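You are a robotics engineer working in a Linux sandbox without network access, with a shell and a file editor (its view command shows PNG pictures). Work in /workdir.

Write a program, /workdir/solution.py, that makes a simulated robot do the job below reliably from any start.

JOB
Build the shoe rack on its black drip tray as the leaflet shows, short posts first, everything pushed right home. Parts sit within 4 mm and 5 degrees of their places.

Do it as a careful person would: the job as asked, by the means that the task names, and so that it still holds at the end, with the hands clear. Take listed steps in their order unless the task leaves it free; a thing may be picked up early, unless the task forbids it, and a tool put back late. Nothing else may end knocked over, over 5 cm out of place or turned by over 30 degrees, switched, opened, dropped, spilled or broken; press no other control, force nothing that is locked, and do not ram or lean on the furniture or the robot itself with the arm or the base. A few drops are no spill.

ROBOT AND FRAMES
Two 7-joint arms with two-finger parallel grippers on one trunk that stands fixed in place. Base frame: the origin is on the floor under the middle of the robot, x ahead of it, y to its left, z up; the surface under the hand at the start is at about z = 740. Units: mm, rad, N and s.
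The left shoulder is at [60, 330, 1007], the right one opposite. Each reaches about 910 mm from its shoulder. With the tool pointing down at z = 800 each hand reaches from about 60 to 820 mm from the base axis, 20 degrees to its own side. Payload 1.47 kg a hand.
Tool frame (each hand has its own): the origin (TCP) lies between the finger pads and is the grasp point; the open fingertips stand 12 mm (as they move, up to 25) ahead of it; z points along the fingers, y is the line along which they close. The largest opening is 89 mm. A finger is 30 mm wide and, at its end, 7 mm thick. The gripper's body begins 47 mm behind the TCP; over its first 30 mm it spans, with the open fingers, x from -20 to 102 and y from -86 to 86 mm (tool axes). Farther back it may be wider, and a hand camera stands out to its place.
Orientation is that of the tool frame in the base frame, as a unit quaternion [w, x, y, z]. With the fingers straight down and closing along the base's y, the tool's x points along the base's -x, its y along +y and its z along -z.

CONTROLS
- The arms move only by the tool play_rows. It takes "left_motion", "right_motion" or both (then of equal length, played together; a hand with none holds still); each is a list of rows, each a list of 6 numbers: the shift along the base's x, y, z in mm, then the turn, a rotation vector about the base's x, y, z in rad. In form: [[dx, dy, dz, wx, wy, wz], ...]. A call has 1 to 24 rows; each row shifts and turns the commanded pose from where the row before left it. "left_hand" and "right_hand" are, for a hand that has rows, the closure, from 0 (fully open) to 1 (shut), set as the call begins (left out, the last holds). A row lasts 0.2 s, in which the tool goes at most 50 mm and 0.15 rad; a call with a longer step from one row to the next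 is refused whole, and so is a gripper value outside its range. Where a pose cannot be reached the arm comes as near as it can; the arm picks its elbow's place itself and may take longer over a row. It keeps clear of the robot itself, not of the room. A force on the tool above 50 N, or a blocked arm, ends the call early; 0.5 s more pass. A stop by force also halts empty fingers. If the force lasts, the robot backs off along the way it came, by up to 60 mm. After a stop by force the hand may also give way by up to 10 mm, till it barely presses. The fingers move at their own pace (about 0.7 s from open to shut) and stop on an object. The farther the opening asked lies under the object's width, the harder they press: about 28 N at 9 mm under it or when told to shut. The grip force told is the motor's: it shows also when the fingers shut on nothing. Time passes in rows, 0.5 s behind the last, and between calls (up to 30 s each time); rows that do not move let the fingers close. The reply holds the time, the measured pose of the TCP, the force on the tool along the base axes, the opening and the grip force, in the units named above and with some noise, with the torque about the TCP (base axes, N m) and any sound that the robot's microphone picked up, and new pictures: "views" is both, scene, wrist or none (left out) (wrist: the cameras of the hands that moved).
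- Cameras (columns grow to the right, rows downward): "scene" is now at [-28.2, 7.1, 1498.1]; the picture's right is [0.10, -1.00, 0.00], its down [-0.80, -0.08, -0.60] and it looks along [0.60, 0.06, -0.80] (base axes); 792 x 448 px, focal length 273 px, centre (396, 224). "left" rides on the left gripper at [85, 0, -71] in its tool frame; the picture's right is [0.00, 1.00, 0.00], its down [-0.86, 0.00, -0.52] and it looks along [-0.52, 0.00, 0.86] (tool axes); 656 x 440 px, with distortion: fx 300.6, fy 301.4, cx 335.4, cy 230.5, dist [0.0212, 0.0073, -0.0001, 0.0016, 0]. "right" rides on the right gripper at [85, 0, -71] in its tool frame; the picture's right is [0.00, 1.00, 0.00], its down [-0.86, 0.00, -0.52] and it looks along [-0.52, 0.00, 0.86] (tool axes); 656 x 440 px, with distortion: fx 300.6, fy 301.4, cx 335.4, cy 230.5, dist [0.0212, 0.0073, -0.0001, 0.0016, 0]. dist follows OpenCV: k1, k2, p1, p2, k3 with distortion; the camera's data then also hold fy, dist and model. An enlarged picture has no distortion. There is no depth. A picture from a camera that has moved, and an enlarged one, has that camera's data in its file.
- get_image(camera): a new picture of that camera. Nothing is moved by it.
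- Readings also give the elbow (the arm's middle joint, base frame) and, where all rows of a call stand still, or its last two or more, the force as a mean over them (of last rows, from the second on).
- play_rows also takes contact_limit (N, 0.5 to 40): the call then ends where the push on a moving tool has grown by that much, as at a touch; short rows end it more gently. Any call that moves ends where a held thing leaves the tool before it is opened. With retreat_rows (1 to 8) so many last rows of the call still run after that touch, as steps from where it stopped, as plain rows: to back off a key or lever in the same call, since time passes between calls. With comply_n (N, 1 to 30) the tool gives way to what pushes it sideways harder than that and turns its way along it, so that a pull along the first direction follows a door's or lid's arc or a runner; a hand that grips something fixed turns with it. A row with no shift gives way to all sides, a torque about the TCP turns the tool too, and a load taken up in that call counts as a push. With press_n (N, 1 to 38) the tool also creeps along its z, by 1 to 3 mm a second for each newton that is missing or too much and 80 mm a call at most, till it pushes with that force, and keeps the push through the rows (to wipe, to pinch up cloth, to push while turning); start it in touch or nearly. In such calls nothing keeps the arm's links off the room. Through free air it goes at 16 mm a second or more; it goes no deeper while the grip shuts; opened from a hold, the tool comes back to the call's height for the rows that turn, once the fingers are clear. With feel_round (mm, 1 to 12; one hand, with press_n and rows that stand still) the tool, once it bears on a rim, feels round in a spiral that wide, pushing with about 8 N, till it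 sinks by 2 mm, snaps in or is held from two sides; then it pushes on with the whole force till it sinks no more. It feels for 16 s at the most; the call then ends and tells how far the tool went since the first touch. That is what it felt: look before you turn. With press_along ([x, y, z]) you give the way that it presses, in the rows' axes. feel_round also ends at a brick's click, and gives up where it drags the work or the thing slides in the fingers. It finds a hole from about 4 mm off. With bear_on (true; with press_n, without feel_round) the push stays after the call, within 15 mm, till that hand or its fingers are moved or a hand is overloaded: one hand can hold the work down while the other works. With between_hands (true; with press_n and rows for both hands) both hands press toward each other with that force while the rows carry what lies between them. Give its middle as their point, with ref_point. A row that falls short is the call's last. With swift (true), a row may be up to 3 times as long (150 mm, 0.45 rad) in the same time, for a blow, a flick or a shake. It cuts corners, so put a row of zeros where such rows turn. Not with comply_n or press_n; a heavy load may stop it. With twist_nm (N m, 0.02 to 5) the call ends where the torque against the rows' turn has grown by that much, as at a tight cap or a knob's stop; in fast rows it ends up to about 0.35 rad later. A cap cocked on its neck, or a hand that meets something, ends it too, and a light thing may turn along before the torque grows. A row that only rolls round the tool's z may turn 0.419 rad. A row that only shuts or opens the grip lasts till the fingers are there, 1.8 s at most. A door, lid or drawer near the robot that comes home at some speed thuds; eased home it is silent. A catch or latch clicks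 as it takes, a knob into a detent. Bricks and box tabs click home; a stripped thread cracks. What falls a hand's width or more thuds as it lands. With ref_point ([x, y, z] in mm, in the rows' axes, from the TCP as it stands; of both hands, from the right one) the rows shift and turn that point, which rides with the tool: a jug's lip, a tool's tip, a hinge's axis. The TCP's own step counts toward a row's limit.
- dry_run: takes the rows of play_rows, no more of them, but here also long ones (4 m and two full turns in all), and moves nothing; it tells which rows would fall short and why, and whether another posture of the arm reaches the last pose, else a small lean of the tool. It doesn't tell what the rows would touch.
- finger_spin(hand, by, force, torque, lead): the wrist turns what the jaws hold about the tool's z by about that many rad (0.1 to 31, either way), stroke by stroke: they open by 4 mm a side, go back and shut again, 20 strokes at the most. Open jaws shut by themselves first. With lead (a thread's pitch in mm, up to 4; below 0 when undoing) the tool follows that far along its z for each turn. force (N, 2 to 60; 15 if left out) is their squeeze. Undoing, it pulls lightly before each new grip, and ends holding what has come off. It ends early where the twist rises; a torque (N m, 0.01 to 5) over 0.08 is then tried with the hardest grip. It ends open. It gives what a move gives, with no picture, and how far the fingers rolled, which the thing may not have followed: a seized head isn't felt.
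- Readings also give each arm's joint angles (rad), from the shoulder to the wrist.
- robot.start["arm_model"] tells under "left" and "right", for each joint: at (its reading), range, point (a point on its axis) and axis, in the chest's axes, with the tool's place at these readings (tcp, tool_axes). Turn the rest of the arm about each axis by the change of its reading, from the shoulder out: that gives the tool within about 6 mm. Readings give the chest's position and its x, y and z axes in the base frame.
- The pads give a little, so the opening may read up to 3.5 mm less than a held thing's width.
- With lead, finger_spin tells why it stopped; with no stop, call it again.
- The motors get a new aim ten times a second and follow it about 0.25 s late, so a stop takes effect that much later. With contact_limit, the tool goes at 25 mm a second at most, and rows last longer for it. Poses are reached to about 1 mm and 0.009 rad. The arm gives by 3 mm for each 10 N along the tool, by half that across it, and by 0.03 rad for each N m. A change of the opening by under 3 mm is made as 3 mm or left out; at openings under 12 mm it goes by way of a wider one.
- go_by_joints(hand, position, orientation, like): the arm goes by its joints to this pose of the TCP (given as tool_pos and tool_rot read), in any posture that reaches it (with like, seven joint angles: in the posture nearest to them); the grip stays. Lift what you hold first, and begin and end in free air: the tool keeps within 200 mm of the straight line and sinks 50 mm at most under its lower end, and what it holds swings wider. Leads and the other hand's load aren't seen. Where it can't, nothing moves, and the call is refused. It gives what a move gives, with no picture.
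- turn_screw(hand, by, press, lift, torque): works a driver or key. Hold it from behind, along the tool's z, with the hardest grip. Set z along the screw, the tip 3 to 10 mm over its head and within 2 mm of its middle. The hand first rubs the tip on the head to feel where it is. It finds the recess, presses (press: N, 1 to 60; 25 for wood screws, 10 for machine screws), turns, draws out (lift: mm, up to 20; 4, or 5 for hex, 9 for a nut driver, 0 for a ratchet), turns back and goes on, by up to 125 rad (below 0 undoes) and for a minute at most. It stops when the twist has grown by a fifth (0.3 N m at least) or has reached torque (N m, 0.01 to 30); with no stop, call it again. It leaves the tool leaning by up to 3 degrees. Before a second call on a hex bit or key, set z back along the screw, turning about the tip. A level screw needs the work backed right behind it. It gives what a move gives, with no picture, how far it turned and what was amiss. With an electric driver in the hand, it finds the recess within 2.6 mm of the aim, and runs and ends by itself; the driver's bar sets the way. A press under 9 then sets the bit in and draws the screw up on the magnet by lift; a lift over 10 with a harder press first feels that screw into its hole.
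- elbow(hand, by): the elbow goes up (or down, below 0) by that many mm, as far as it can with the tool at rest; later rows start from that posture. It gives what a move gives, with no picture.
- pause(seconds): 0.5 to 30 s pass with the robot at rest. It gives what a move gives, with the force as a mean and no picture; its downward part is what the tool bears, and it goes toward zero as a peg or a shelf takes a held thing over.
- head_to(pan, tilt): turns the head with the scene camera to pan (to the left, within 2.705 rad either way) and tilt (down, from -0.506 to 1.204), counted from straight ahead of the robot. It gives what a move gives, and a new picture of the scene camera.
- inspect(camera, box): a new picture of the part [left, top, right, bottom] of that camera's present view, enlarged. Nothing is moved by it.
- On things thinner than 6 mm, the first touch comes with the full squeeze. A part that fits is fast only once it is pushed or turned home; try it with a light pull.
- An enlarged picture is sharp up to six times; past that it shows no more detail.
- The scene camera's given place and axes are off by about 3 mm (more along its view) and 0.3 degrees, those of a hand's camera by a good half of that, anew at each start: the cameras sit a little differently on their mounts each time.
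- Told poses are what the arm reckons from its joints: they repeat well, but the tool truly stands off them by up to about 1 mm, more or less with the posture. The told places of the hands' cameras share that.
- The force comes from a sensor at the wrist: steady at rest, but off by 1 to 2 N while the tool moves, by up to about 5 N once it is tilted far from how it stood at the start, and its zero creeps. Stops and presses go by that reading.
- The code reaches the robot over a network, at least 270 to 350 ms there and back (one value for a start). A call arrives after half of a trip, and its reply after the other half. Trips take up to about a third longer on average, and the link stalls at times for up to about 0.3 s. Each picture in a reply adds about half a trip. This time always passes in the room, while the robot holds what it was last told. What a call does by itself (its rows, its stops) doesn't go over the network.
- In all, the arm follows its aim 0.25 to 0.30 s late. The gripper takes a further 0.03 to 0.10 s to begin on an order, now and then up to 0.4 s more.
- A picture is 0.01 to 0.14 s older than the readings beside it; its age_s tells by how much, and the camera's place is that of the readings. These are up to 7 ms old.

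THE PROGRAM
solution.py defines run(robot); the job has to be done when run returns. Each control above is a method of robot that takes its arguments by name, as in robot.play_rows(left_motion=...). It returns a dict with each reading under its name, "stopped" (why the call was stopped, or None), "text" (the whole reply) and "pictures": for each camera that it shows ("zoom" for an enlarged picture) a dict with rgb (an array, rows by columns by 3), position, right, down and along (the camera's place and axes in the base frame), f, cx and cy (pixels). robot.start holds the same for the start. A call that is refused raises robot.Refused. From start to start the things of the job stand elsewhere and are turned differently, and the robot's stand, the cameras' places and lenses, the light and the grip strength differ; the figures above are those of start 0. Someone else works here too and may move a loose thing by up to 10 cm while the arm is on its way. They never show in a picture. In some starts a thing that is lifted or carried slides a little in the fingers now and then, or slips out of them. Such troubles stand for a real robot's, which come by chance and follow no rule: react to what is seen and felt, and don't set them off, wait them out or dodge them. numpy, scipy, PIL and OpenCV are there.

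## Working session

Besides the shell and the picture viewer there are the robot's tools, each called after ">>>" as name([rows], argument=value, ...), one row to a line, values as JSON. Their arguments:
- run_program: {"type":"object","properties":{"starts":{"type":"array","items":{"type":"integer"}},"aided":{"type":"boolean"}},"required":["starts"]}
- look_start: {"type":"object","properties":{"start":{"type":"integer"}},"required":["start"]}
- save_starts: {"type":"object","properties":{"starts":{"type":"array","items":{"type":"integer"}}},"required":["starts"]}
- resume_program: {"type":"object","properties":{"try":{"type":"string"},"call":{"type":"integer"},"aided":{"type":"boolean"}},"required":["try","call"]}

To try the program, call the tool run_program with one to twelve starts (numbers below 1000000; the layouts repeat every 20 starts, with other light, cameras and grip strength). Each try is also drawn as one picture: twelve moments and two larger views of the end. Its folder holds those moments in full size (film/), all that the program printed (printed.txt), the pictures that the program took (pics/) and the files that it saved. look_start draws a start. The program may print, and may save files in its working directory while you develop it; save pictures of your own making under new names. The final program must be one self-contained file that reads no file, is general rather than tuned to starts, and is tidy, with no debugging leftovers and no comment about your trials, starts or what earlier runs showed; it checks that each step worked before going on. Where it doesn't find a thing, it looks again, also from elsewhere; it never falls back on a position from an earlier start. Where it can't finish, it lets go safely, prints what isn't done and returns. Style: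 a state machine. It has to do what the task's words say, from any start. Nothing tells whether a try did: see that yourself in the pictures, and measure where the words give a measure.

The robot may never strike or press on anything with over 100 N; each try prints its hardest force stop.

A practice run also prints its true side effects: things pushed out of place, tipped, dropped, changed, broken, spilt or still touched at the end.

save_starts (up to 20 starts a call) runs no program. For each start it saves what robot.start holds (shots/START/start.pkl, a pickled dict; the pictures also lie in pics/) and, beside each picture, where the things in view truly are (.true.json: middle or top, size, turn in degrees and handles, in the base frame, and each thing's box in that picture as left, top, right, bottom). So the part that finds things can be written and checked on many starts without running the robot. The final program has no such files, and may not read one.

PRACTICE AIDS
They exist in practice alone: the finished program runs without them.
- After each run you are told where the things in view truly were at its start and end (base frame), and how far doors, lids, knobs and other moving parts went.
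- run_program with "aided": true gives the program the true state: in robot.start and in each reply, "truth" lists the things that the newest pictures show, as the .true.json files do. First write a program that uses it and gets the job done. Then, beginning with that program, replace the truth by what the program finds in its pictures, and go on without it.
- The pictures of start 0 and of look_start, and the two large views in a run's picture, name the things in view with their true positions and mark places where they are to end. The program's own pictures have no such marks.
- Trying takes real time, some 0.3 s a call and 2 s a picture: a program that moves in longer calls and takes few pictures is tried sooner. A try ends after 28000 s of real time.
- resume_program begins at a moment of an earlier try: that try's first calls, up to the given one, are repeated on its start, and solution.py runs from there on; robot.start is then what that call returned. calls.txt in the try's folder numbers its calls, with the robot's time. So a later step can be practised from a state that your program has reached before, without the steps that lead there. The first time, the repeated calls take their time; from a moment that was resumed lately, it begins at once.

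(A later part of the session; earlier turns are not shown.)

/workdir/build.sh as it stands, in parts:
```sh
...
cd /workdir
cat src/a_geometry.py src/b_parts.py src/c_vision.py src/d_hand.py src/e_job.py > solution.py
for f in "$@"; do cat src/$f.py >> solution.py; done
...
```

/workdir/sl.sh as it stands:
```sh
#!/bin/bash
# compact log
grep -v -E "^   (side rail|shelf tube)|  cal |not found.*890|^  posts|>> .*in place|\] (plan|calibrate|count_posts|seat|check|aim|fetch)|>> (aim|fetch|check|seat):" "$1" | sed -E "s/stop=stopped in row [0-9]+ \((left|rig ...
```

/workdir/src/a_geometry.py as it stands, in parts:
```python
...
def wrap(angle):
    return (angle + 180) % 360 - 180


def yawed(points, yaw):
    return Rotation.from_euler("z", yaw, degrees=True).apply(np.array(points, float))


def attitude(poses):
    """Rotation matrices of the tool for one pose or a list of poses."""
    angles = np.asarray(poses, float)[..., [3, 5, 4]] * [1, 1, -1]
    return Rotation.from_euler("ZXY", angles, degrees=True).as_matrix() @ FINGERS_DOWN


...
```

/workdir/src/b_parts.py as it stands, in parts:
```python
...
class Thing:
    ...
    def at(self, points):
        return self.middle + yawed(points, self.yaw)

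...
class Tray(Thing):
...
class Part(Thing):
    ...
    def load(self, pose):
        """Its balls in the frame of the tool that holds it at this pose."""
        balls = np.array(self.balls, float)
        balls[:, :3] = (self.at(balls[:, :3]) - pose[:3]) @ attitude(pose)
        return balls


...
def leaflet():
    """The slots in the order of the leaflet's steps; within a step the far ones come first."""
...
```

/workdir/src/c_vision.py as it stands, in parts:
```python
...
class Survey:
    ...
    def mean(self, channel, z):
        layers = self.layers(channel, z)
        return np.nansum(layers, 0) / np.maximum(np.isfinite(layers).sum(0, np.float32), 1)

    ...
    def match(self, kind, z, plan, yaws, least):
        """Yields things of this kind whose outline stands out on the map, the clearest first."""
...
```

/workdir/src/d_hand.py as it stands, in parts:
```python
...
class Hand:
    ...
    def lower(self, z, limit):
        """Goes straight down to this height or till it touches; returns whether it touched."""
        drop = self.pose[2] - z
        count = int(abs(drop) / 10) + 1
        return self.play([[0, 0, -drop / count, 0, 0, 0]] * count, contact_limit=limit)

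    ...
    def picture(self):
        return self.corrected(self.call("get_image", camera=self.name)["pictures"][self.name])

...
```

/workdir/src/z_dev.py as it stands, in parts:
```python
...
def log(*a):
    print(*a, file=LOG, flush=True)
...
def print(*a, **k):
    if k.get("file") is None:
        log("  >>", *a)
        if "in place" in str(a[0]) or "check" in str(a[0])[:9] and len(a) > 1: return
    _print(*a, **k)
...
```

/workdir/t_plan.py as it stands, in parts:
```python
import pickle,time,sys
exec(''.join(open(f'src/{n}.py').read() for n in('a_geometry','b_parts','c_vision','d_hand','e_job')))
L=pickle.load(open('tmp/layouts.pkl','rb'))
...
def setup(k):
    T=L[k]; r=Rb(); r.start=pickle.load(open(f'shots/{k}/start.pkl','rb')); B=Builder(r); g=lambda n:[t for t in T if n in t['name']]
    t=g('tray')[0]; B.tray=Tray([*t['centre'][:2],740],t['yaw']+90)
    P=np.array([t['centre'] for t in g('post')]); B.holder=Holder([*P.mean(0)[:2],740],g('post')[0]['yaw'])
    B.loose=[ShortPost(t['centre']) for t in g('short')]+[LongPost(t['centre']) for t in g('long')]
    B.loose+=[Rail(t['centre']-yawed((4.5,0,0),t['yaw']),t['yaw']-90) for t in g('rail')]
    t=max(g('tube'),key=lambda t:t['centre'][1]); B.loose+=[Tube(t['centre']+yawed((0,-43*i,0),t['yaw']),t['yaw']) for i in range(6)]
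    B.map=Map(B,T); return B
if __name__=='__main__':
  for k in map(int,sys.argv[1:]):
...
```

View /workdir/runs/016_start12/film.png

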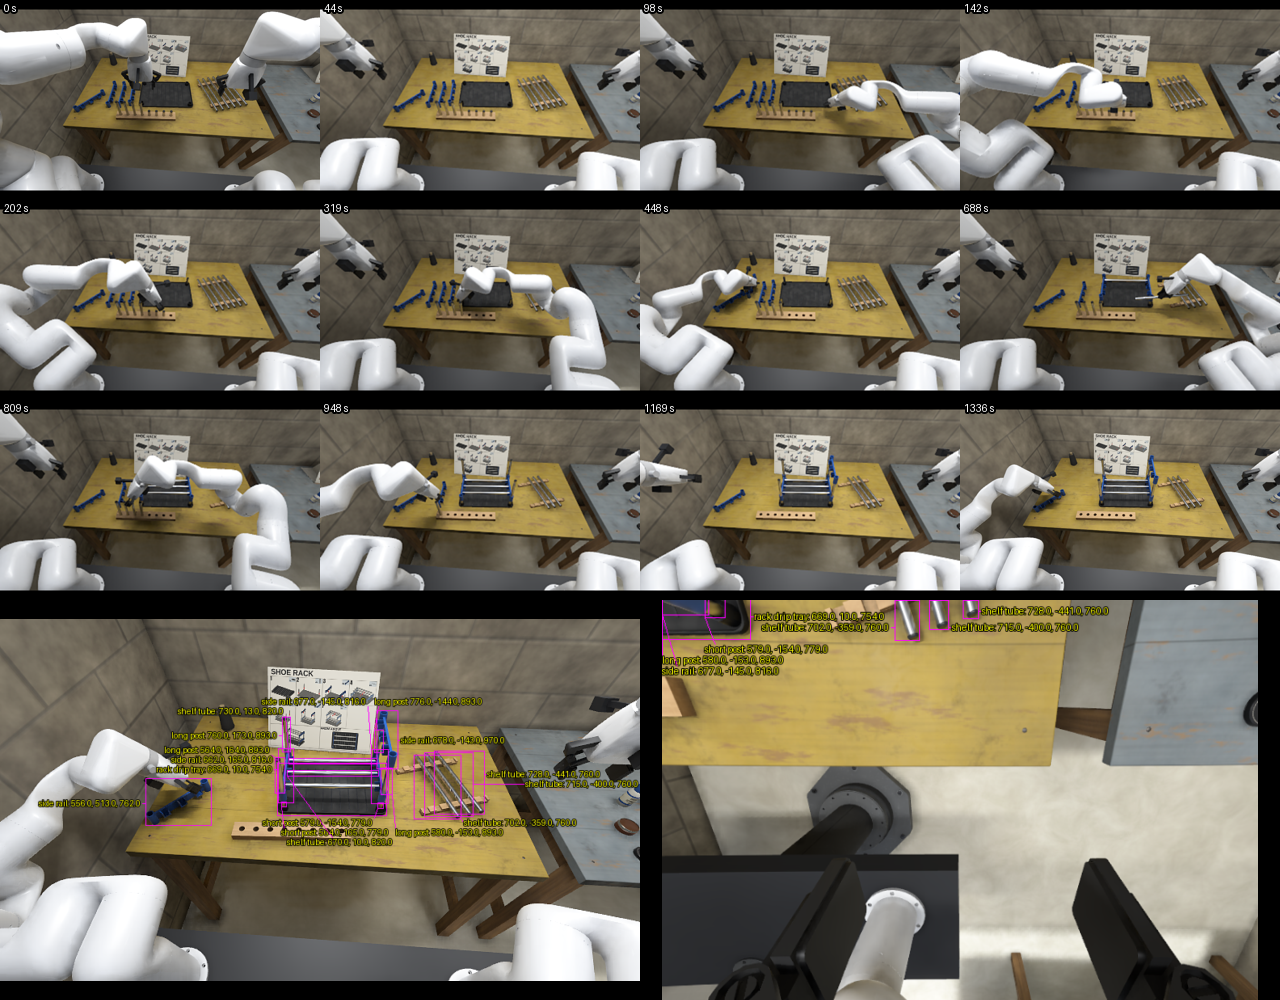

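```bash
cd /workdir && ./sl.sh runs/016_start7/log.txt | sed -n '/move far right long post/,/move upper middle tube/p' | grep -v "not found.*810" | sed 's/TOUCH.*got/TOUCH/; s/ pic [0-9]*//' | cut -c1-140 | head -110
```

```text
  move far right long post right H(0,32,0) [444.7,204.7,815.0] 0 S(75,0) -> [739.7,-0.1,893.0] S(30,0) 0.2
    #382 sight [443.6,203.8,890.0] off [-1.1,-0.9] slant [0.01,0.02] h 133 score 0.89 tilt 32
    #387 {cl: 6} -> z 872.0 xy [442.6,199.1] F [0.2,0.4,0.0] gap 27.7  rows 7
  part was [443.6,203.8,815.0] 0.0 gap 15.8
    #392 sight [739.8,0.9,838.0] off [0.1,1.1] slant [-0.0,-0.06] h 244 score 0.80 tilt 30
  tray [659.6,170.6,740.0] -6.2 goal [739.8,0.9,893.0]
  set_down at [735.9,-0.8,950.3,23.8,32.0,0.0]
    #396 {cl: 2.5} -> z 950.7 xy [735.4,-0.1] F [-0.3,0.0,1.0] gap 15.8 TOUCH rows 4
    #397 {p: 14} -> z 949.8 xy [736.3,0.2] F [-0.5,-0.9,11.1] gap 15.8  rows 3
  height -0.5 pose off [0.4,1.0,-0.5,-0.2,0.6,-0.2]
    #402 sight [740.3,6.9,968.0] off [0.6,6.0] slant [-0.14,-0.03] h 132 score 0.79 tilt 32
    #404 sight [740.4,7.1,968.0] off [0.6,6.1] slant [0.17,-0.04] h 131 score 0.89 tilt 30
  >>    check [ 0.6  6.1 -0.1]
  truth ('long post',[0.2,3.1,0.0],-150.0,{'tilt': 2})
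  move far left long post left H(0,32,0) [464.4,336.8,815.0] 0 S(285,0) -> [774.3,319.0,893.0] S(0,0) 0.4
    #408 sight [464.1,336.5,890.0] off [-0.2,-0.3] slant [0.03,0.03] h 137 score 0.89 tilt 32
    #413 {cl: 6} -> z 872.7 xy [463.4,340.2] F [1.0,-0.2,0.2] gap 27.7  rows 7
  part was [464.1,336.5,815.0] 0.0 gap 15.8
    #418 sight [774.9,318.6,838.0] off [0.5,-0.5] slant [-0.04,0.02] h 262 score 0.82 tilt 30
  tray [660.2,170.1,740.0] -6.2 goal [774.9,318.6,893.0]
  set_down at [770.6,319.0,950.3,-6.2,32.0,0.0]
    #421 {cl: 2.5} -> z 951.1 xy [770.8,318.3] F [0.2,0.2,2.5] gap 15.8 TOUCH rows 4
    #422 {p: 14} -> z 950.6 xy [770.7,318.1] F [-0.3,0.4,11.1] gap 15.8  rows 3
  height 0.3 pose off [0.1,-0.9,0.3,0.1,0.4,-0.0]
    #427 sight [774.9,317.8,968.0] off [0.0,-0.8] slant [-0.18,0.05] h 134 score 0.71 tilt 32
    #429 sight [775.8,317.7,968.0] off [0.9,-0.8] slant [0.17,0.01] h 135 score 0.69 tilt 32
  >>    check [ 0.5 -0.9 -2.6]
  truth ('long post',[-0.9,-2.6,0.0],-29.0,{'tilt': 0})
  move near right long post right H(0,32,0) [451.5,248.7,815.0] 0 S(75,0) -> [545.5,21.6,893.0] S(60,0) 0.1
    #433 sight [450.2,248.1,890.0] off [-1.2,-0.6] slant [0.01,0.01] h 134 score 0.89 tilt 32
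    #438 {cl: 6} -> z 871.3 xy [449.1,244.1] F [0.5,0.3,0.1] gap 28.4  rows 7
  part was [450.2,248.1,815.0] 0.0 gap 15.8
    #443 sight [545.1,21.3,838.0] off [-0.3,-0.3] slant [-0.01,-0.01] h 247 score 0.81 tilt 30
  tray [659.8,169.8,740.0] -6.2 goal [545.1,21.3,893.0]
  set_down at [542.6,17.9,950.3,53.8,32.0,0.0]
    #447 {cl: 2.5} -> z 949.7 xy [541.8,18.4] F [0.4,0.2,0.9] gap 15.8  rows 4
    #448 {p: 14} -> z 949.4 xy [542.4,18.9] F [0.3,-0.6,12.4] gap 15.8  rows 3
  height -0.9 pose off [-0.2,1.0,-0.9,0.2,0.5,0.0]
    #453 sight [544.9,25.3,968.0] off [-0.3,3.9] slant [-0.13,-0.0] h 131 score 0.89 tilt 32
    #455 sight [545.1,25.5,968.0] off [0.0,4.2] slant [0.15,-0.03] h 132 score 0.88 tilt 30
  >>    check [-0.1  4.1 -0.9]
  truth ('long post',[-0.1,1.7,0.0],-119.0,{'tilt': 1})
  move near left long post left H(0,22,0) [457.7,292.6,815.0] 0 S(345,0) -> [579.7,339.5,893.0] S(0,0) 0.0
    #459 sight [457.8,292.7,890.0] off [0.1,0.0] slant [0.05,0.01] h 137 score 0.88 tilt 22
    #464 {cl: 6} -> z 871.9 xy [454.6,293.4] F [0.2,0.6,1.5] gap 27.7  rows 7
  part was [457.8,292.7,815.0] 0.0 gap 15.8
    #468 sight [580.1,338.8,838.0] off [0.4,-0.7] slant [0.05,0.03] h 179 score 0.82 tilt 22
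  tray [660.2,169.1,740.0] -6.2 goal [580.1,338.8,893.0]
  set_down at [577.1,339.1,949.7,-6.2,22.0,0.0]
    #472 {cl: 2.5} -> z 950.2 xy [577.2,339.0] F [0.1,0.3,2.1] gap 15.8 TOUCH rows 4
    #473 {p: 14} -> z 949.7 xy [577.3,338.5] F [-0.8,0.7,12.1] gap 15.8  rows 3
  height -0.0 pose off [0.2,-0.6,-0.0,-0.2,0.5,0.1]
    #478 sight [580.3,339.0,968.0] off [0.2,0.2] slant [-0.15,0.04] h 135 score 0.87 tilt 30
    #480 sight [580.5,339.1,968.0] off [0.5,0.3] slant [0.17,0.0] h 136 score 0.88 tilt 22
  >>    check [ 0.3  0.3 -0.6]
  truth ('long post',[-1.1,-0.8,0.0],-89.0,{'tilt': 0})
  move upper right rail left H(0,25,0) [504.0,696.0,762.0] 357 S(0,0) -> [643.0,10.1,970.0] S(0,0) 0.1
    #484 sight [405.5,709.9,784.0] off [-0.6,8.8] slant [0.03,-0.04] h 139 score 0.76 tilt 30
    #486 sight [601.1,695.4,784.0] off [-0.8,4.5] slant [0.04,-0.01] h 136 score 0.78 tilt 30
    #491 {cl: 6} -> z 779.1 xy [500.9,712.5] F [0.1,0.8,1.4] gap 33.3  rows 5
  part was [503.3,702.7,762.0] 355.7 gap 26.1
    #496 sight [546.1,23.9,968.0] off [0.6,3.3] slant [0.02,-0.3] h 155 score 0.87 tilt 25
    #498 sight [740.8,2.9,968.0] off [0.4,3.5] slant [-0.07,-0.29] h 155 score 0.81 tilt 30
  tray [660.6,172.5,740.0] -6.15 goal [643.5,13.4,970.0]
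  set_down at [641.1,22.7,987.0,-6.1,25.0,0.0]
    #502 {cl: 2.5} -> z 987.9 xy [641.2,22.8] F [0.4,0.5,0.9] gap 26.1 TOUCH rows 5
    #503 {p: 14} -> z 987.1 xy [641.6,21.4] F [-0.1,0.8,11.5] gap 26.1  rows 3
  height 0.1 pose off [0.5,-1.3,0.1,-0.1,0.4,-0.5]
    #508 sight [546.4,24.3,992.0] off [0.4,0.4] slant [-0.14,0.04] h 135 score 0.77 tilt 30
    #510 sight [546.4,24.2,992.0] off [0.4,0.3] slant [0.18,0.0] h 135 score 0.81 tilt 25
  >>    check [0.4 0.4 0.1]
    #512 sight [741.2,3.0,992.0] off [0.3,0.1] slant [-0.14,0.04] h 136 score 0.74 tilt 30
    #514 sight [741.1,3.0,992.0] off [0.2,0.1] slant [0.18,0.01] h 136 score 0.77 tilt 25
  >>    check [0.2 0.1 0.4]
  truth ('side rail',[-0.5,3.6,0.0],84.0,{'tilt': 1})
  move upper left rail left H(180,25,0) [686.0,572.0,762.0] 192 S(0,0) -> [677.7,331.6,970.0] S(0,0) 0.0
    #518 sight [780.5,591.4,784.0] off [-1.4,-0.9] slant [0.04,0.04] h 136 score 0.82 tilt 30
    #520 sight [588.5,552.9,784.0] off [-1.7,1.3] slant [0.04,0.02] h 137 score 0.80 tilt 30
    #525 {cl: 6} -> z 779.2 xy [682.8,562.1] F [0.0,0.6,1.7] gap 33.3  rows 6
  part was [684.5,572.2,762.0] 191.3 gap 26.1
    #530 sight [580.3,338.5,968.0] off [0.0,-3.6] slant [0.09,0.34] h 154 score 0.86 tilt 25
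    #532 sight [775.1,317.2,968.0] off [-0.1,-3.9] slant [0.09,0.34] h 156 score 0.86 tilt 25
  tray [660.3,168.8,740.0] -6.24 goal [677.7,327.9,970.0]
  set_down at [673.4,319.3,987.0,353.8,25.0,0.0]
    #536 {cl: 2.5} -> z 987.6 xy [674.1,318.7] F [0.0,0.7,2.5] gap 26.1 TOUCH rows 4
    #537 {p: 14} -> z 987.1 xy [674.6,317.5] F [-0.4,1.1,12.2] gap 26.1  rows 3
  height 0.1 pose off [1.2,-1.8,0.1,-0.2,0.3,0.0]
    #542 sight [775.4,316.3,992.0] off [0.2,-0.9] slant [0.17,0.01] h 136 score 0.78 tilt 25
    #544 sight [775.3,316.3,992.0] off [0.2,-0.9] slant [-0.15,0.05] h 135 score 0.73 tilt 30
  >>    check [ 0.2 -0.9 -0.2]
    #546 sight [580.5,337.3,992.0] off [0.2,-1.3] slant [0.18,0.02] h 135 score 0.81 tilt 25
    #548 sight [580.8,337.4,992.0] off [0.5,-1.1] slant [-0.14,0.05] h 136 score 0.78 tilt 30
  >>    check [ 0.3 -1.1  0.7]
  truth ('side rail',[-1.7,-6.9,0.0],-96.0,{'tilt': 1})
  move upper far tube right H(0,37,0) [648.0,-242.0,760.0] -6 S(0,0) -> [720.0,162.3,974.0] S(0,-36) 1.7
    #552 sight [492.2,-227.2,760.0] off [-1.6,-1.4] slant [0.04,0.01] h 133 score 0.62 tilt 30
    #555 sight [799.4,-255.9,760.0] off [-2.7,2.3] slant [0.05,-0.02] h 157 score 0.66 tilt 30
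    #559 {cl: 6} -> z 780.4 xy [641.4,-240.9] F [-0.2,0.1,0.5] gap 28.4  rows 4
  part was [645.8,-241.6,760.0] -5.3 gap 15.5
    #564 sight [545.0,23.0,992.0] off [-0.5,2.6] slant [0.02,0.02] h 134 score 0.80 tilt 37
    #566 sight [739.8,1.6,992.0] off [-0.5,2.5] slant [0.0,0.01] h 137 score 0.77 tilt 37
    #568 sight [579.3,336.6,992.0] off [-1.0,-1.9] slant [-0.03,-0.0] h 134 score 0.81 tilt 37
  tray [659.5,170.0,740.0] -6.07 goal [719.2,163.7,974.0]
  set_down at [706.9,160.1,990.3,83.9,37.0,-36.0]
    #571 {cl: 2.5} -> z 999.7 xy [706.9,160.0] F [0.0,0.2,1.7] gap 15.5 TOUCH rows 4
    #572 {p: 7} -> z 999.5 xy [706.6,160.2] F [0.1,0.5,5.3] gap 15.5  rows 3
    #573 {p: 7} -> z 999.2 xy [706.0,160.2] F [0.2,0.6,6.7] gap 15.5  rows 12
    #574 {p: 7} -> z 999.2 xy [706.2,160.5] F [0.4,0.6,6.5] gap 15.5  rows 12
    #575 TEXT the right tool went since the first touch: [0.0,-0.4,-8.5] [-0.066,1.222,1.333,1.196,-1.466,0.672,-0.483]
    #575 {p: 7,feel: 4} -> z 990.7 xy [706.6,160.3] F [0.3,0.7,1.0] gap 15.5 SANK
```

```bash
cd /workdir && cat > ana.py <<'E'
import re,sys,glob
# per seating: label, hand, hold, sequence of presses with height above the goal
for d in sys.argv[1:]:
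    L=open(d+'/log.txt').read().split('\n'); print(d); cur=None; z0=None; out=[]
    for l in L:
        m=re.match(r'  move (.*?) (left|right) Hold\(flip=(\d+), tilt=(-?\d+), offset=(-?\d+)\)',l)
        if m: cur=f"{m[1]} {m[2][0]} t{m[4]} o{m[5]}"
        m=re.match(r'  set_down at \[([^\]]*)\]',l)
        if m: z0=float(m[1].split(',')[2]); seq=[]
        m=re.match(r'    #(\d+) play_rows \{(.*?)\} -> z ([\d.]+) .* rows (\d+)',l)
        if m and z0: seq.append(('L' if 'contact' in m[2] else 'F' if 'feel' in m[2] else 'W' if int(m[4])>3 else 'P')+f"{float(m[3])-z0:.0f}"); n=m[1]
        m=re.match(r'  height (\S+) pose off \[([^\]]*)\]',l)
        if m:
            seq=[s for i,s in enumerate(seq) if not(s[0]=='L' and i+1<len(seq) and seq[i+1][0]=='L')]
            if len(seq)>2 or abs(float(m[1]))>2: print('   ',n,cur,*seq,m[2])
            z0=None
E
python3 ana.py runs/016_start*; grep -h "TEXT" runs/016_start*/log.txt | sed -E 's/#[0-9]+//; s/[-0-9.]+/N/g' | cut -c1-150 | sort | uniq -c | sort -rn | head
```

```text
runs/016_start10
    99 far right short post r t32 o0 L20 P20 W2 P-0 0.2, 0.6, -0.1, -0.0, 0.6, 0.2
    124 far left short post l t22 o0 L19 P9 W-1 P-1 0.6, 0.4, -0.7, 0.2, 0.4, 0.1
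    150 near right short post r t12 o0 L20 P14 W-1 P-1 -0.1, 0.0, -0.7, -0.0, 0.1, 0.1
    177 near left short post r t22 o0 L20 P11 W-1 P-1 0.1, 0.5, -1.0, 0.1, 0.3, -0.1
runs/016_start12
    122 far left short post l t22 o0 L19 P19 W-0 P-0 0.3, 0.4, -0.4, 0.1, 0.4, -0.2
    148 near right short post r t12 o0 L19 P17 W-0 P-0 0.4, 0.5, -0.2, -0.0, -0.0, -0.3
runs/016_start13
    99 far right short post r t22 o0 L19 P14 W0 P0 0.4, 0.4, 0.1, -0.1, 0.3, -0.0
    124 far left short post l t22 o0 L20 P14 W-0 P-0 0.2, -0.2, -0.1, -0.4, 0.5, -0.0
    150 near right short post r t22 o0 L20 P11 W0 P0 0.2, -0.4, -0.0, -0.1, -0.1, 0.1
    569 upper far tube r t25 o0 L8 P8 W8 W8 F8 P7 0.7, 0.2, 7.4, -0.1, 0.7, -0.3
    639 upper far tube r t37 o0 L9 P9 W9 W9 F8 P8 0.3, 1.6, 8.5, 0.3, 0.4, -0.5
runs/016_start18
    100 far right short post r t22 o0 L7 P-0 P-0 -0.1, 0.1, -0.5, -0.0, -0.0, -0.4
    125 far left short post l t22 o0 L18 P13 W-1 P-1 0.8, 0.2, -1.1, -0.4, 0.1, -0.1
    151 near right short post r t32 o0 L21 P12 W1 P1 0.1, 1.2, 1.0, -0.0, 0.5, -0.1
    177 near left short post l t22 o0 L23 P22 W6 P2 -0.1, -0.2, 1.6, -0.2, 0.1, -0.2
    360 lower near tube r t25 o0 L-1 P-2 0.4, 0.9, -2.1, 0.2, 0.9, -0.3
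    575 upper far tube r t25 o0 L9 P8 W8 W8 F8 P8 -0.4, 1.3, 7.9, -0.1, 0.9, -0.9
runs/016_start3
    121 far left short post l t22 o0 L20 P20 W1 P-0 0.6, -1.0, -0.4, -0.4, 0.4, -0.2
    171 near left short post r t32 o0 L20 P13 W-0 P-0 -0.4, 0.1, -0.1, -0.1, 0.4, 0.0
    598 upper middle tube r t25 o0 L-1 P-2 0.3, 1.0, -2.1, 0.2, 0.6, -0.3
runs/016_start4
    98 far right short post r t22 o0 L19 P10 W-0 P-0 0.8, 0.4, -0.5, 0.3, 0.3, 0.0
    123 far left short post l t22 o0 L20 P20 W0 P0 0.6, -0.3, 0.3, 0.1, 0.4, 0.1
    150 near right short post r t22 o0 L20 P20 W6 P0 0.2, 0.3, -0.0, 0.4, 0.1, 0.1
    176 near left short post r t32 o0 L19 P12 W0 P0 0.4, -0.5, 0.3, -0.0, 0.2, -0.2
    210 lower right rail l t-12 o0 L14 P6 P-1 1.2, -1.4, -1.0, -0.1, 0.1, 0.4
    612 upper middle tube r t37 o0 L8 P8 W8 W8 F-0 P-1 -3.4, 3.2, -0.8, 0.0, -0.1, -0.8
runs/016_start5
    148 near right short post r t12 o0 L15 P6 W-0 P-0 1.1, 0.8, -0.3, -0.1, 0.3, -0.1
    278 lower far tube r t25 o0 L-1 P-2 1.1, 0.7, -2.1, -0.3, 0.8, -0.8
    624 upper far tube r t37 o0 L9 P9 W9 W9 F9 P8 1.0, -1.4, 8.4, -0.6, 0.6, -0.5
    743 upper middle tube r t25 o-40 L-0 P-4 0.3, 0.2, -4.2, 0.0, 0.6, -0.3
runs/016_start7
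    98 far right short post r t32 o0 L18 P9 W-0 P-0 0.4, 0.2, -0.3, 0.3, 0.7, 0.2
    125 far left short post l t22 o0 L21 P22 W20 W11 F-0 P-0 -0.6, -1.5, -0.2, 0.1, -0.5, 0.5
    151 near right short post r t32 o0 L20 P20 W6 P0 0.2, -0.3, 0.1, 0.1, 0.7, -0.1
    179 near left short post l t22 o0 L22 P22 W20 W12 F4 P3 -1.0, -2.5, 3.2, 0.4, 0.6, 1.2
    364 lower near tube r t37 o0 L8 P-0 P-1 0.7, 0.6, -0.8, 0.1, 0.3, -0.3
    576 upper far tube r t37 o0 L9 P9 W9 W9 F0 P-0 -0.1, 0.8, -0.1, 1.5, -0.3, -0.7
    593      TEXT hardest press of base, trunk or arm so far: N N stops so far: N [N, N, N, N, N, N, N]
     37      TEXT stops so far: N [N, N, N, N, N, N, N]
     36      TEXT the left forearm leant on something, up to N N hardest press of base, trunk or arm so far: N N stops so far: N [N, N, N, N, N, N, N]
      7      TEXT the left forearm leant on something, up to N N stops so far: N [N, N, N, N, N, N, N]
      6      TEXT the right tool went since the first touch: [N, N, N] [N, N, N, N, N, N, N]
      2      TEXT the left tool went since the first touch: [N, N, N] [N, N, N, N, N, N, N]
      1      TEXT right hand out of reach, approached as far as the arm can: row N (row N: the arm is stretched; short by N mm and N rad) [N, N, N, N, N, N, N
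```

```bash
cd /workdir && cat > fin.py <<'E'
# last known true pose of each built part relative to its nominal place in the tray's frame
import pickle,sys,numpy as np
exec(''.join(open(f'src/{n}.py').read() for n in('a_geometry','b_parts')))
SL=list(leaflet())
def rel(truth,tray):
    o={}
    for t in truth:
        c=np.array(t['centre'],float)
        if 'rail' in t['name']: c-=yawed((4.5,0,0),t['yaw'])
        p=yawed(c-tray.middle,-tray.yaw)
        for s in SL:
            if s.kind.name==t['name'] and np.abs(p-s.place).max()<25: o[s.label]=(p-s.place,t.get('tilt'),wrap(2*(t['yaw']-tray.yaw-90))/2)
    return o
def series(d):
    T=pickle.load(open(d+'/trace.pkl','rb')); tray=None
    for t in T:
        tr=t['truth'] or []
        for x in tr:
            if 'tray' in x['name']:
                ps=[q for q in tr if q['name']=='short post']
                tray=Tray([*x['centre'][:2],740],x['yaw']+90)
        if tray: yield t,rel(tr,tray)
if __name__=='__main__':
  for d in sys.argv[1:]:
    last={}
    for t,o in series(d): last.update(o)
    print(d,' '.join(f"{''.join(w[0] for w in s.label.split())}:{last[s.label][0][0]:.0f},{last[s.label][0][1]:.0f},{last[s.label][0][2]:.0f}/{last[s.label][1] if s.kind is not Tube else ''}" for s in SL if s.label in last).replace('-0','0'))
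E
python3 fin.py runs/012_start1 2>/dev/null; python3 fin.py runs/016_start*; python3 - <<'E'
from fin import *
prev={}
for t,o in series('runs/016_start7'):
    if t['n']>620: break
    ch=[f"{k}:{np.round(v[0]).astype(int).tolist()}/{v[1]}" for k,v in o.items() if 'right' in k and (k not in prev or np.abs(prev[k][0]-v[0]).max()>1.2 or prev[k][1]!=v[1])]
    for k,v in o.items():
        if k not in prev or np.abs(prev[k][0]-v[0]).max()>1.2 or prev[k][1]!=v[1]: prev[k]=v
    if ch: print(t['n'],t['state'],t['hand'],round(t['gap']),*ch)
E
```

```text
runs/016_start10 frsp:0,0,0/0 flsp:-1,0,0/0 nrsp:1,0,0/0 nlsp:-1,0,0/0 lrr:0,0,0/1 llr:0,0,0/1 lft:0,1,0/ lmt:0,0,0/ lnt:0,0,0/ frlp:1,1,0/1 fllp:-1,-1,0/1 nrlp:0,2,0/1 nllp:-1,-2,0/1
runs/016_start12 frsp:0,0,0/0 flsp:2,0,0/0 nrsp:0,1,0/0 nlsp:1,0,0/0 lrr:0,0,0/1 llr:1,0,0/1 lft:1,0,0/ lmt:1,0,0/ frlp:1,1,0/1 fllp:1,-2,0/1 nrlp:1,2,0/1 nllp:1,-1,0/1 urr:1,2,0/1
runs/016_start13 frsp:0,-1,0/0 flsp:1,1,0/0 nrsp:0,0,0/0 nlsp:1,0,0/0 lrr:1,0,0/0 llr:0,1,0/0 frlp:0,-1,0/0 fllp:1,0,0/0 nrlp:0,0,0/0 nllp:1,0,0/0 urr:0,0,0/0 ulr:1,-1,0/1 uft:1,-1,0/ umt:1,-1,0/ unt:1,-1,0/
runs/016_start18 frsp:0,0,0/0 flsp:0,0,0/0 nrsp:1,0,0/0 nlsp:0,-1,0/0 lrr:1,0,0/0 llr:0,0,0/0 lmt:0,-1,0/ frlp:0,0,0/0 fllp:0,-1,0/0 nrlp:1,0,0/0 nllp:0,-1,0/0 urr:0,0,0/0 ulr:0,-1,0/1 umt:0,0,0/ unt:1,0,0/
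runs/016_start3 frsp:0,0,0/0 flsp:1,0,0/0 nrsp:-1,0,0/0 nlsp:0,0,0/0 lrr:0,0,0/0 llr:0,0,0/0 lmt:0,1,0/ frlp:0,1,0/0 fllp:1,0,0/0 nrlp:0,1,0/0 nllp:0,0,0/0 urr:0,1,0/1 ulr:1,0,0/0 umt:0,1,0/ unt:0,1,0/
runs/016_start4 frsp:1,0,0/0 flsp:-1,0,0/0 nrsp:1,-1,0/0 nlsp:-1,-1,0/0 lrr:0,-1,0/0 llr:-1,0,0/0 frlp:1,-1,0/0 fllp:-1,0,0/0 nrlp:1,-2,0/0 nllp:-1,0,0/0 urr:0,-1,0/2 ulr:0,0,0/0 uft:0,0,0/ umt:0,1,0/ unt:0,1,0/
runs/016_start5 frsp:2,1,0/0 flsp:-1,1,0/0 nrsp:2,-1,0/0 nlsp:-1,-1,0/0 lrr:2,1,0/0 llr:-1,0,0/0 frlp:2,1,0/0 fllp:-1,0,0/1 nrlp:2,-1,0/0 nllp:-1,-1,0/0 urr:1,0,0/0 ulr:-1,-1,0/1 uft:1,0,0/ umt:1,0,0/ unt:0,0,0/
runs/016_start7 frsp:0,-1,0/0 flsp:0,0,0/0 nrsp:0,1,0/1 nlsp:0,1,0/0 lrr:0,1,0/1 llr:0,0,0/0 lft:0,0,0/ frlp:0,1,0/1 fllp:0,2,0/2 nrlp:0,5,0/3 nllp:0,1,0/0 urr:0,7,0/3 ulr:0,2,0/0
95 seat right 16 far right short post:[0, 0, 18]/0
96 seat right 16 far right short post:[0, 0, 9]/0
97 seat right 16 far right short post:[0, 0, 0]/0
148 seat right 16 near right short post:[-1, 1, 20]/0
150 seat right 16 near right short post:[-1, 1, 6]/1
151 seat right 16 near right short post:[-1, 1, 0]/2
152 seat right 28 near right short post:[-1, 0, 0]/0
213 seat left 26 near right short post:[0, 1, 0]/2 far right short post:[0, 0, 0]/1 lower right rail:[1, 1, 0]/0
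214 seat left 26 near right short post:[0, 0, 0]/1 far right short post:[0, -1, 0]/2
215 seat left 33 near right short post:[-1, 0, 0]/0 far right short post:[-1, 0, 0]/0 lower right rail:[-1, 1, 0]/0
285 seat left 16 lower right rail:[-1, 1, 0]/1
286 seat left 16 near right short post:[0, 0, 0]/1 far right short post:[0, -1, 0]/2 lower right rail:[1, 0, 0]/1
287 seat left 28 near right short post:[-1, 0, 0]/0 far right short post:[-1, 0, 0]/0 lower right rail:[-1, 1, 0]/0
323 seat right 16 lower right rail:[-1, 1, 0]/2
324 seat right 16 near right short post:[0, 1, 0]/1 far right short post:[0, 0, 0]/1 lower right rail:[0, 2, 0]/3
325 seat right 28 near right short post:[-1, 0, 0]/0 far right short post:[-1, -1, 0]/0 lower right rail:[-1, 1, 0]/2
362 seat right 16 near right short post:[0, 1, 0]/1 far right short post:[-1, 0, 0]/1 lower right rail:[0, 2, 0]/3
363 seat right 16 near right short post:[0, 0, 0]/0 far right short post:[-1, -1, 0]/0 lower right rail:[0, 1, 0]/2
364 seat right 16 near right short post:[0, 0, 0]/1 far right short post:[0, 0, 0]/1 lower right rail:[0, 2, 0]/3
365 seat right 28 near right short post:[-1, 0, 0]/0 far right short post:[-1, -1, 0]/0
396 seat right 16 far right short post:[-1, 0, 0]/2 lower right rail:[0, 2, 0]/2 far right long post:[-1, 2, 0]/0
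398 seat right 28 far right long post:[0, 5, 0]/2
422 seat left 16 far right short post:[0, 0, 0]/1
423 seat left 28 lower right rail:[0, 2, 0]/1 far right long post:[0, 3, 0]/1
447 seat right 16 near right short post:[-1, 1, 0]/1 near right long post:[-1, 2, 0]/0 far right long post:[-1, 4, 0]/3
448 seat right 16 near right short post:[-1, 1, 0]/2 far right long post:[-1, 1, 0]/1
449 seat right 28 near right short post:[-1, 1, 0]/1 far right short post:[-1, 0, 0]/0 near right long post:[0, 3, 0]/1
450 check right 28 far right short post:[-1, 0, 0]/1
466 fetch left 16 far right short post:[-1, 0, 0]/0
472 seat left 16 far right short post:[-1, 0, 0]/1
473 seat left 16 near right short post:[-1, 1, 0]/0 far right short post:[-1, 0, 0]/0
474 seat left 28 far right short post:[-1, 0, 0]/1
502 seat left 26 near right short post:[0, 1, 0]/1 upper right rail:[0, 5, 0]/0
503 seat left 26 upper right rail:[0, 4, 0]/1
505 check left 33 far right short post:[-1, 0, 0]/0
538 seat left 33 near right short post:[0, 1, 0]/0
571 seat right 16 near right short post:[0, 1, 0]/1 far right long post:[1, 1, 0]/1 upper right rail:[3, 3, 0]/1
572 seat right 16 near right long post:[2, 2, 0]/1 upper right rail:[3, 3, 0]/2
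574 seat right 16 near right long post:[2, 3, 0]/2 upper right rail:[3, 4, 0]/3
575 seat right 16 near right short post:[0, 1, 0]/0 far right long post:[2, 1, 0]/2
576 seat right 16 near right short post:[0, 1, 0]/1
577 seat right 28 near right short post:[0, 1, 0]/0 lower right rail:[0, 1, 0]/0 near right long post:[0, 1, 0]/0 far right long post:[0, 0, 0]/0 upper right rail:[0, 2, 0]/0
600 fetch left 28 near right short post:[0, 1, 0]/1 lower right rail:[0, 1, 0]/1 near right long post:[1, 5, 0]/3 far right long post:[0, 0, 0]/1 upper right rail:[0, 6, 0]/3
602 fetch left 16 far right long post:[0, 0, 0]/0
616 put_back left 16 far right long post:[0, 0, 0]/1
619 survey left 28 near right short post:[0, 1, 0]/0 far right long post:[0, 0, 0]/0
```

```bash
cd /workdir
cat > kin.py <<'E'
import pickle,numpy as np
from scipy.spatial.transform import Rotation as Ro
class Arm:
    def __init__(s,start,name):
        m=start['arm_model'][name]; s.at=np.array(m['at']); s.rng=np.array(m['range']); c=np.array(start['chest position'])
        s.P=np.array(m['point'])+c; s.A=np.array(m['axis']); s.A/=np.linalg.norm(s.A,axis=1,keepdims=True); s.tcp=np.array(m['tcp'])+c
        s.R0=Ro.from_matrix(np.array(m['tool_axes']).T).as_matrix()
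        s.K=[np.array([[0,-a[2],a[1]],[a[2],0,-a[0]],[-a[1],a[0],0]]) for a in s.A]
    def fk(s,q):
        R=np.eye(3); t=np.zeros(3); P=[];A=[]
        for i in range(7):
            P.append(R@s.P[i]+t); A.append(R@s.A[i]); d=q[i]-s.at[i]; K=s.K[i]
            r=np.eye(3)+np.sin(d)*K+(1-np.cos(d))*K@K
            t=t+R@(s.P[i]-r@s.P[i]); R=R@r
        return R@s.tcp+t,R@s.R0,np.array(P),np.array(A)
    def ik(s,q,p,R,n=30,W=np.ones(7),lim=True):
        q=np.array(q,float)
        for _ in range(n):
            x,r,P,A=s.fk(q); E=R@r.T
            w=np.array([E[2,1]-E[1,2],E[0,2]-E[2,0],E[1,0]-E[0,1]])/2
            if np.trace(E)<2: w=Ro.from_matrix(E).as_rotvec()
            e=np.r_[(p-x)/300,w]
            if np.abs(e).max()<3e-4: break
            J=np.vstack([np.cross(A,x-P).T/300,A.T])*W
            dq=W*(J.T@np.linalg.solve(J@J.T+1e-4*np.eye(6),e)); q+=dq/max(1,np.abs(dq).max()/0.1)
            if lim: q=np.clip(q,s.rng[:,0],s.rng[:,1])
        return q,np.linalg.norm(p-x)
    def forearm(s,q):
        x,r,P,A=s.fk(q); d=A[4]*np.sign(A[4]@(P[4]-P[3])); return P[3],P[4]-342.5*d,P[4]
E
python3 - <<'E'
from kin import *
exec(open('src/a_geometry.py').read())
for k in (10,12,3,4):
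    st=pickle.load(open(f'shots/{k}/start.pkl','rb')); a=Arm(st,'left'); T=pickle.load(open(f'runs/016_start{k}/trace.pkl','rb'))
    L=[t for t in T if t['hand']=='left' and t['control']=='play_rows']
    F=np.array([[p[1] for p in a.forearm(t['joints'])] for t in L]); print(k,'max y elbow, forearm root, wrist',F.max(0).round())
    if k in(10,12):
        for n in ((209,257,304) if k==10 else (603,604,636)): print('   blocked',[p.round().tolist() for p in a.forearm(T[n-1]['joints'])])
    # min-norm prediction on short straight moves
    err=[]
    for t0,t1 in zip(T,T[1:]):
        if t0['hand']==t1['hand']=='left' and t1['control']=='play_rows' and np.abs(t1['pose'][[0,1,3,4,5]]-t0['pose'][[0,1,3,4,5]]).max()<3 and abs(t1['pose'][2]-t0['pose'][2])>60:
            q=np.array(t0['joints']); x0=a.fk(q)[0]
            for f in np.linspace(0,1,12): q,_=a.ik(q,x0+f*(t1['pose'][:3]-t0['pose'][:3]),attitude(t1['pose']))
            err.append((np.abs(q-t1['joints']).max(),np.abs(np.subtract(t0['joints'],t1['joints'])).max()))
    print('   prediction err / change',np.round(np.mean(err,0),3),len(err))
E
```

```text
10 max y elbow, forearm root, wrist [628. 698. 597.]
   blocked [[64.0, 626.0, 1043.0], [86.0, 698.0, 1060.0], [390.0, 578.0, 1164.0]]
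   blocked [[59.0, 625.0, 1046.0], [81.0, 697.0, 1065.0], [384.0, 577.0, 1169.0]]
   blocked [[65.0, 626.0, 1042.0], [88.0, 698.0, 1059.0], [392.0, 578.0, 1162.0]]
   prediction err / change [0.005 0.221] 5
12 max y elbow, forearm root, wrist [627. 699. 577.]
   blocked [[94.0, 625.0, 986.0], [121.0, 697.0, 981.0], [442.0, 576.0, 994.0]]
   blocked [[78.0, 627.0, 1008.0], [107.0, 699.0, 1009.0], [425.0, 571.0, 1025.0]]
   blocked [[93.0, 625.0, 984.0], [120.0, 697.0, 978.0], [441.0, 577.0, 992.0]]
   prediction err / change [0.008 0.257] 12
3 max y elbow, forearm root, wrist [625. 679. 582.]
   prediction err / change [0.006 0.351] 6
4 max y elbow, forearm root, wrist [625. 690. 602.]
   prediction err / change [0.007 0.222] 11
```

```bash
cd /workdir && cat > jumps.py <<'E'
# loose things that moved without being held; slides in the grip
import pickle,sys,numpy as np
exec(open('src/a_geometry.py').read())
for d in sys.argv[1:]:
    T=pickle.load(open(d+'/trace.pkl','rb')); out=[]
    for a,b in zip(T,T[1:]):
        if not a['truth'] or not b['truth']: continue
        if len(a['truth'])!=len(b['truth']) or any(x['name']!=y['name'] for x,y in zip(a['truth'],b['truth'])) or b['control'] in('inspect','get_image'): continue
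        for x,y in zip(a['truth'],b['truth']):
            m=np.subtract(y['centre'],x['centre'])
            held=(a['load'] or b['load']) and np.linalg.norm(np.subtract(x['centre'],a['pose'][:3]))<110
            if held and a['load'] and b['load'] and a['hand']==b['hand'] and np.linalg.norm(m)>15:
                u=(np.array(x['centre'])-a['pose'][:3])@attitude(a['pose']); v=(np.array(y['centre'])-b['pose'][:3])@attitude(b['pose'])
                if np.linalg.norm(u-v)>2.6: out.append(f"slide#{b['n']} {b['state']} {x['name']} {np.round(v-u).tolist()} tilt{y.get('tilt')}")
            elif not held and np.linalg.norm(m)>8 and np.linalg.norm(np.subtract(y['centre'],b['pose'][:3]))>60: out.append(f"MOVED#{b['n']} {b['state']} {x['name']} {x['centre']} {m.tolist()} yaw {x['yaw']}>{y['yaw']}")
    print(d,*out,sep='\n   ')
E
python3 jumps.py runs/016_start*; for k in 5 12 13; do echo == $k; ./sl.sh runs/016_start$k/log.txt | grep -B4 -m1 "TROUBLE nothing" | cut -c1-150; done;  grep -A12 -m1 "TROUBLE nothing" runs/016_start12/log.txt | grep "side rail"; grep -m4 "^   side rail" runs/016_start12/log.txt;  grep -m4 "^   side rail" runs/016_start5/log.txt; grep -B3 -A14 "plan: no shelf" runs/016_start13/log.txt | cut -c1-120
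```

```text
runs/016_start10
   slide#930 aim shelf tube [-0.0, 4.0, -0.0] tilt10
runs/016_start12
runs/016_start13
runs/016_start18
runs/016_start3
runs/016_start4
   slide#199 aim side rail [2.0, -2.0, 0.0] tilt0
   slide#202 aim side rail [-1.0, 3.0, 0.0] tilt24
   slide#205 seat side rail [1.0, -3.0, 0.0] tilt3
   slide#494 seat side rail [2.0, -3.0, -1.0] tilt7
runs/016_start5
   MOVED#475 fetch side rail [738.0, 505.0, 762.0] [93.0, -4.0, 0.0] yaw -82.0>-82.0
runs/016_start7
== 5
  truth ('long post',[1.7,-0.7,0.0],-85.0,{'tilt': 1})
  move None left H(180,25,0) [738.0,510.0,762.0] 189 S(0,0) -> [500.0,-140.0,762.0] S(0,0) 0.1
    #476 not found [834.8,525.3,784.0] score 0.11
    #478 not found [834.8,525.3,784.0] score 0.10
  TROUBLE nothing is to be seen where expected at [835. 525. 784.]
== 12
  truth ('short post',[-0.3,1.0,0.0],-86.0,{'tilt': 0})
  move None left H(180,25,0) [630.0,390.0,762.0] 183 S(0,0) -> [460.0,-220.0,762.0] S(0,0) 0.2
    #185 not found [727.9,395.1,784.0] score 0.31
    #187 not found [727.9,395.1,784.0] score 0.27
  TROUBLE nothing is to be seen where expected at [728. 395. 784.]
== 13
  tray [530.0,38.0,740.0] 2.0 holder [348.0,120.0,740.0] -86.0 edge 673.0
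  move upper near tube right H(0,12,0) [530.0,-312.0,760.0] 12 S(0,0) -> [470.0,35.9,974.0] S(0,0) 0.4
    #784 not found [378.4,-344.2,760.0] score 0.10
    #786 not found [378.4,-344.2,760.0] score 0.12
  TROUBLE nothing is to be seen where expected at [ 378. -344.  760.]
   side rail [560.0, 518.0, 762.0] 141.0 0.89
   side rail [632.0, 318.0, 762.0] 183.0 0.87
   side rail [714.0, 414.0, 762.0] 183.0 0.84
   side rail [656.0, 250.0, 762.0] 183.0 0.82
   side rail [632.0, 320.0, 762.0] 183.0 0.88
   side rail [630.0, 390.0, 762.0] 183.0 0.86
   side rail [558.0, 518.0, 762.0] 141.0 0.86
   side rail [656.0, 252.0, 762.0] 183.0 0.83
   side rail [684.0, 350.0, 762.0] 180.0 0.84
   side rail [688.0, 424.0, 762.0] 183.0 0.84
   side rail [738.0, 510.0, 762.0] 189.0 0.78
   side rail [738.0, 628.0, 762.0] 195.0 0.7
  truth ('shelf tube', [0.2, 0.3, 0.0], 92.0, {'tilt': 11})
[1361s #754] plan
  TROUBLE no shelf tube is to be seen
  >> plan: no shelf tube is to be seen
[1361s #754] survey
  tray [530.0, 38.0, 740.0] 2.0 holder [348.0, 120.0, 740.0] -86.0 edge 673.0
   shelf tube [530.0, -312.0, 760.0] 12.0 0.54
[1404s #778] calibrate
  cal left [0.07, -0.19, -0.6, -0.98, -1.8, 1.64, 0.18, -0.05, 0.35] max 1.5
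  cal right [-0.69, -0.21, 0.78, 0.66, -0.29, -1.78, 0.58, -0.38, -0.23] max 1.2
[1404s #778] count_posts
  posts []
[1404s #778] plan
  move upper near tube right Hold(flip=0, tilt=12, offset=0) [530.0, -312.0, 760.0] 12 Spin(turn=0, roll=0) -> [470.0, 3
[1404s #778] fetch
    #784 not found [378.4, -344.2, 760.0] score 0.10
    #786 not found [378.4, -344.2, 760.0] score 0.12
  TROUBLE nothing is to be seen where expected at [ 378. -344.  760.]
```

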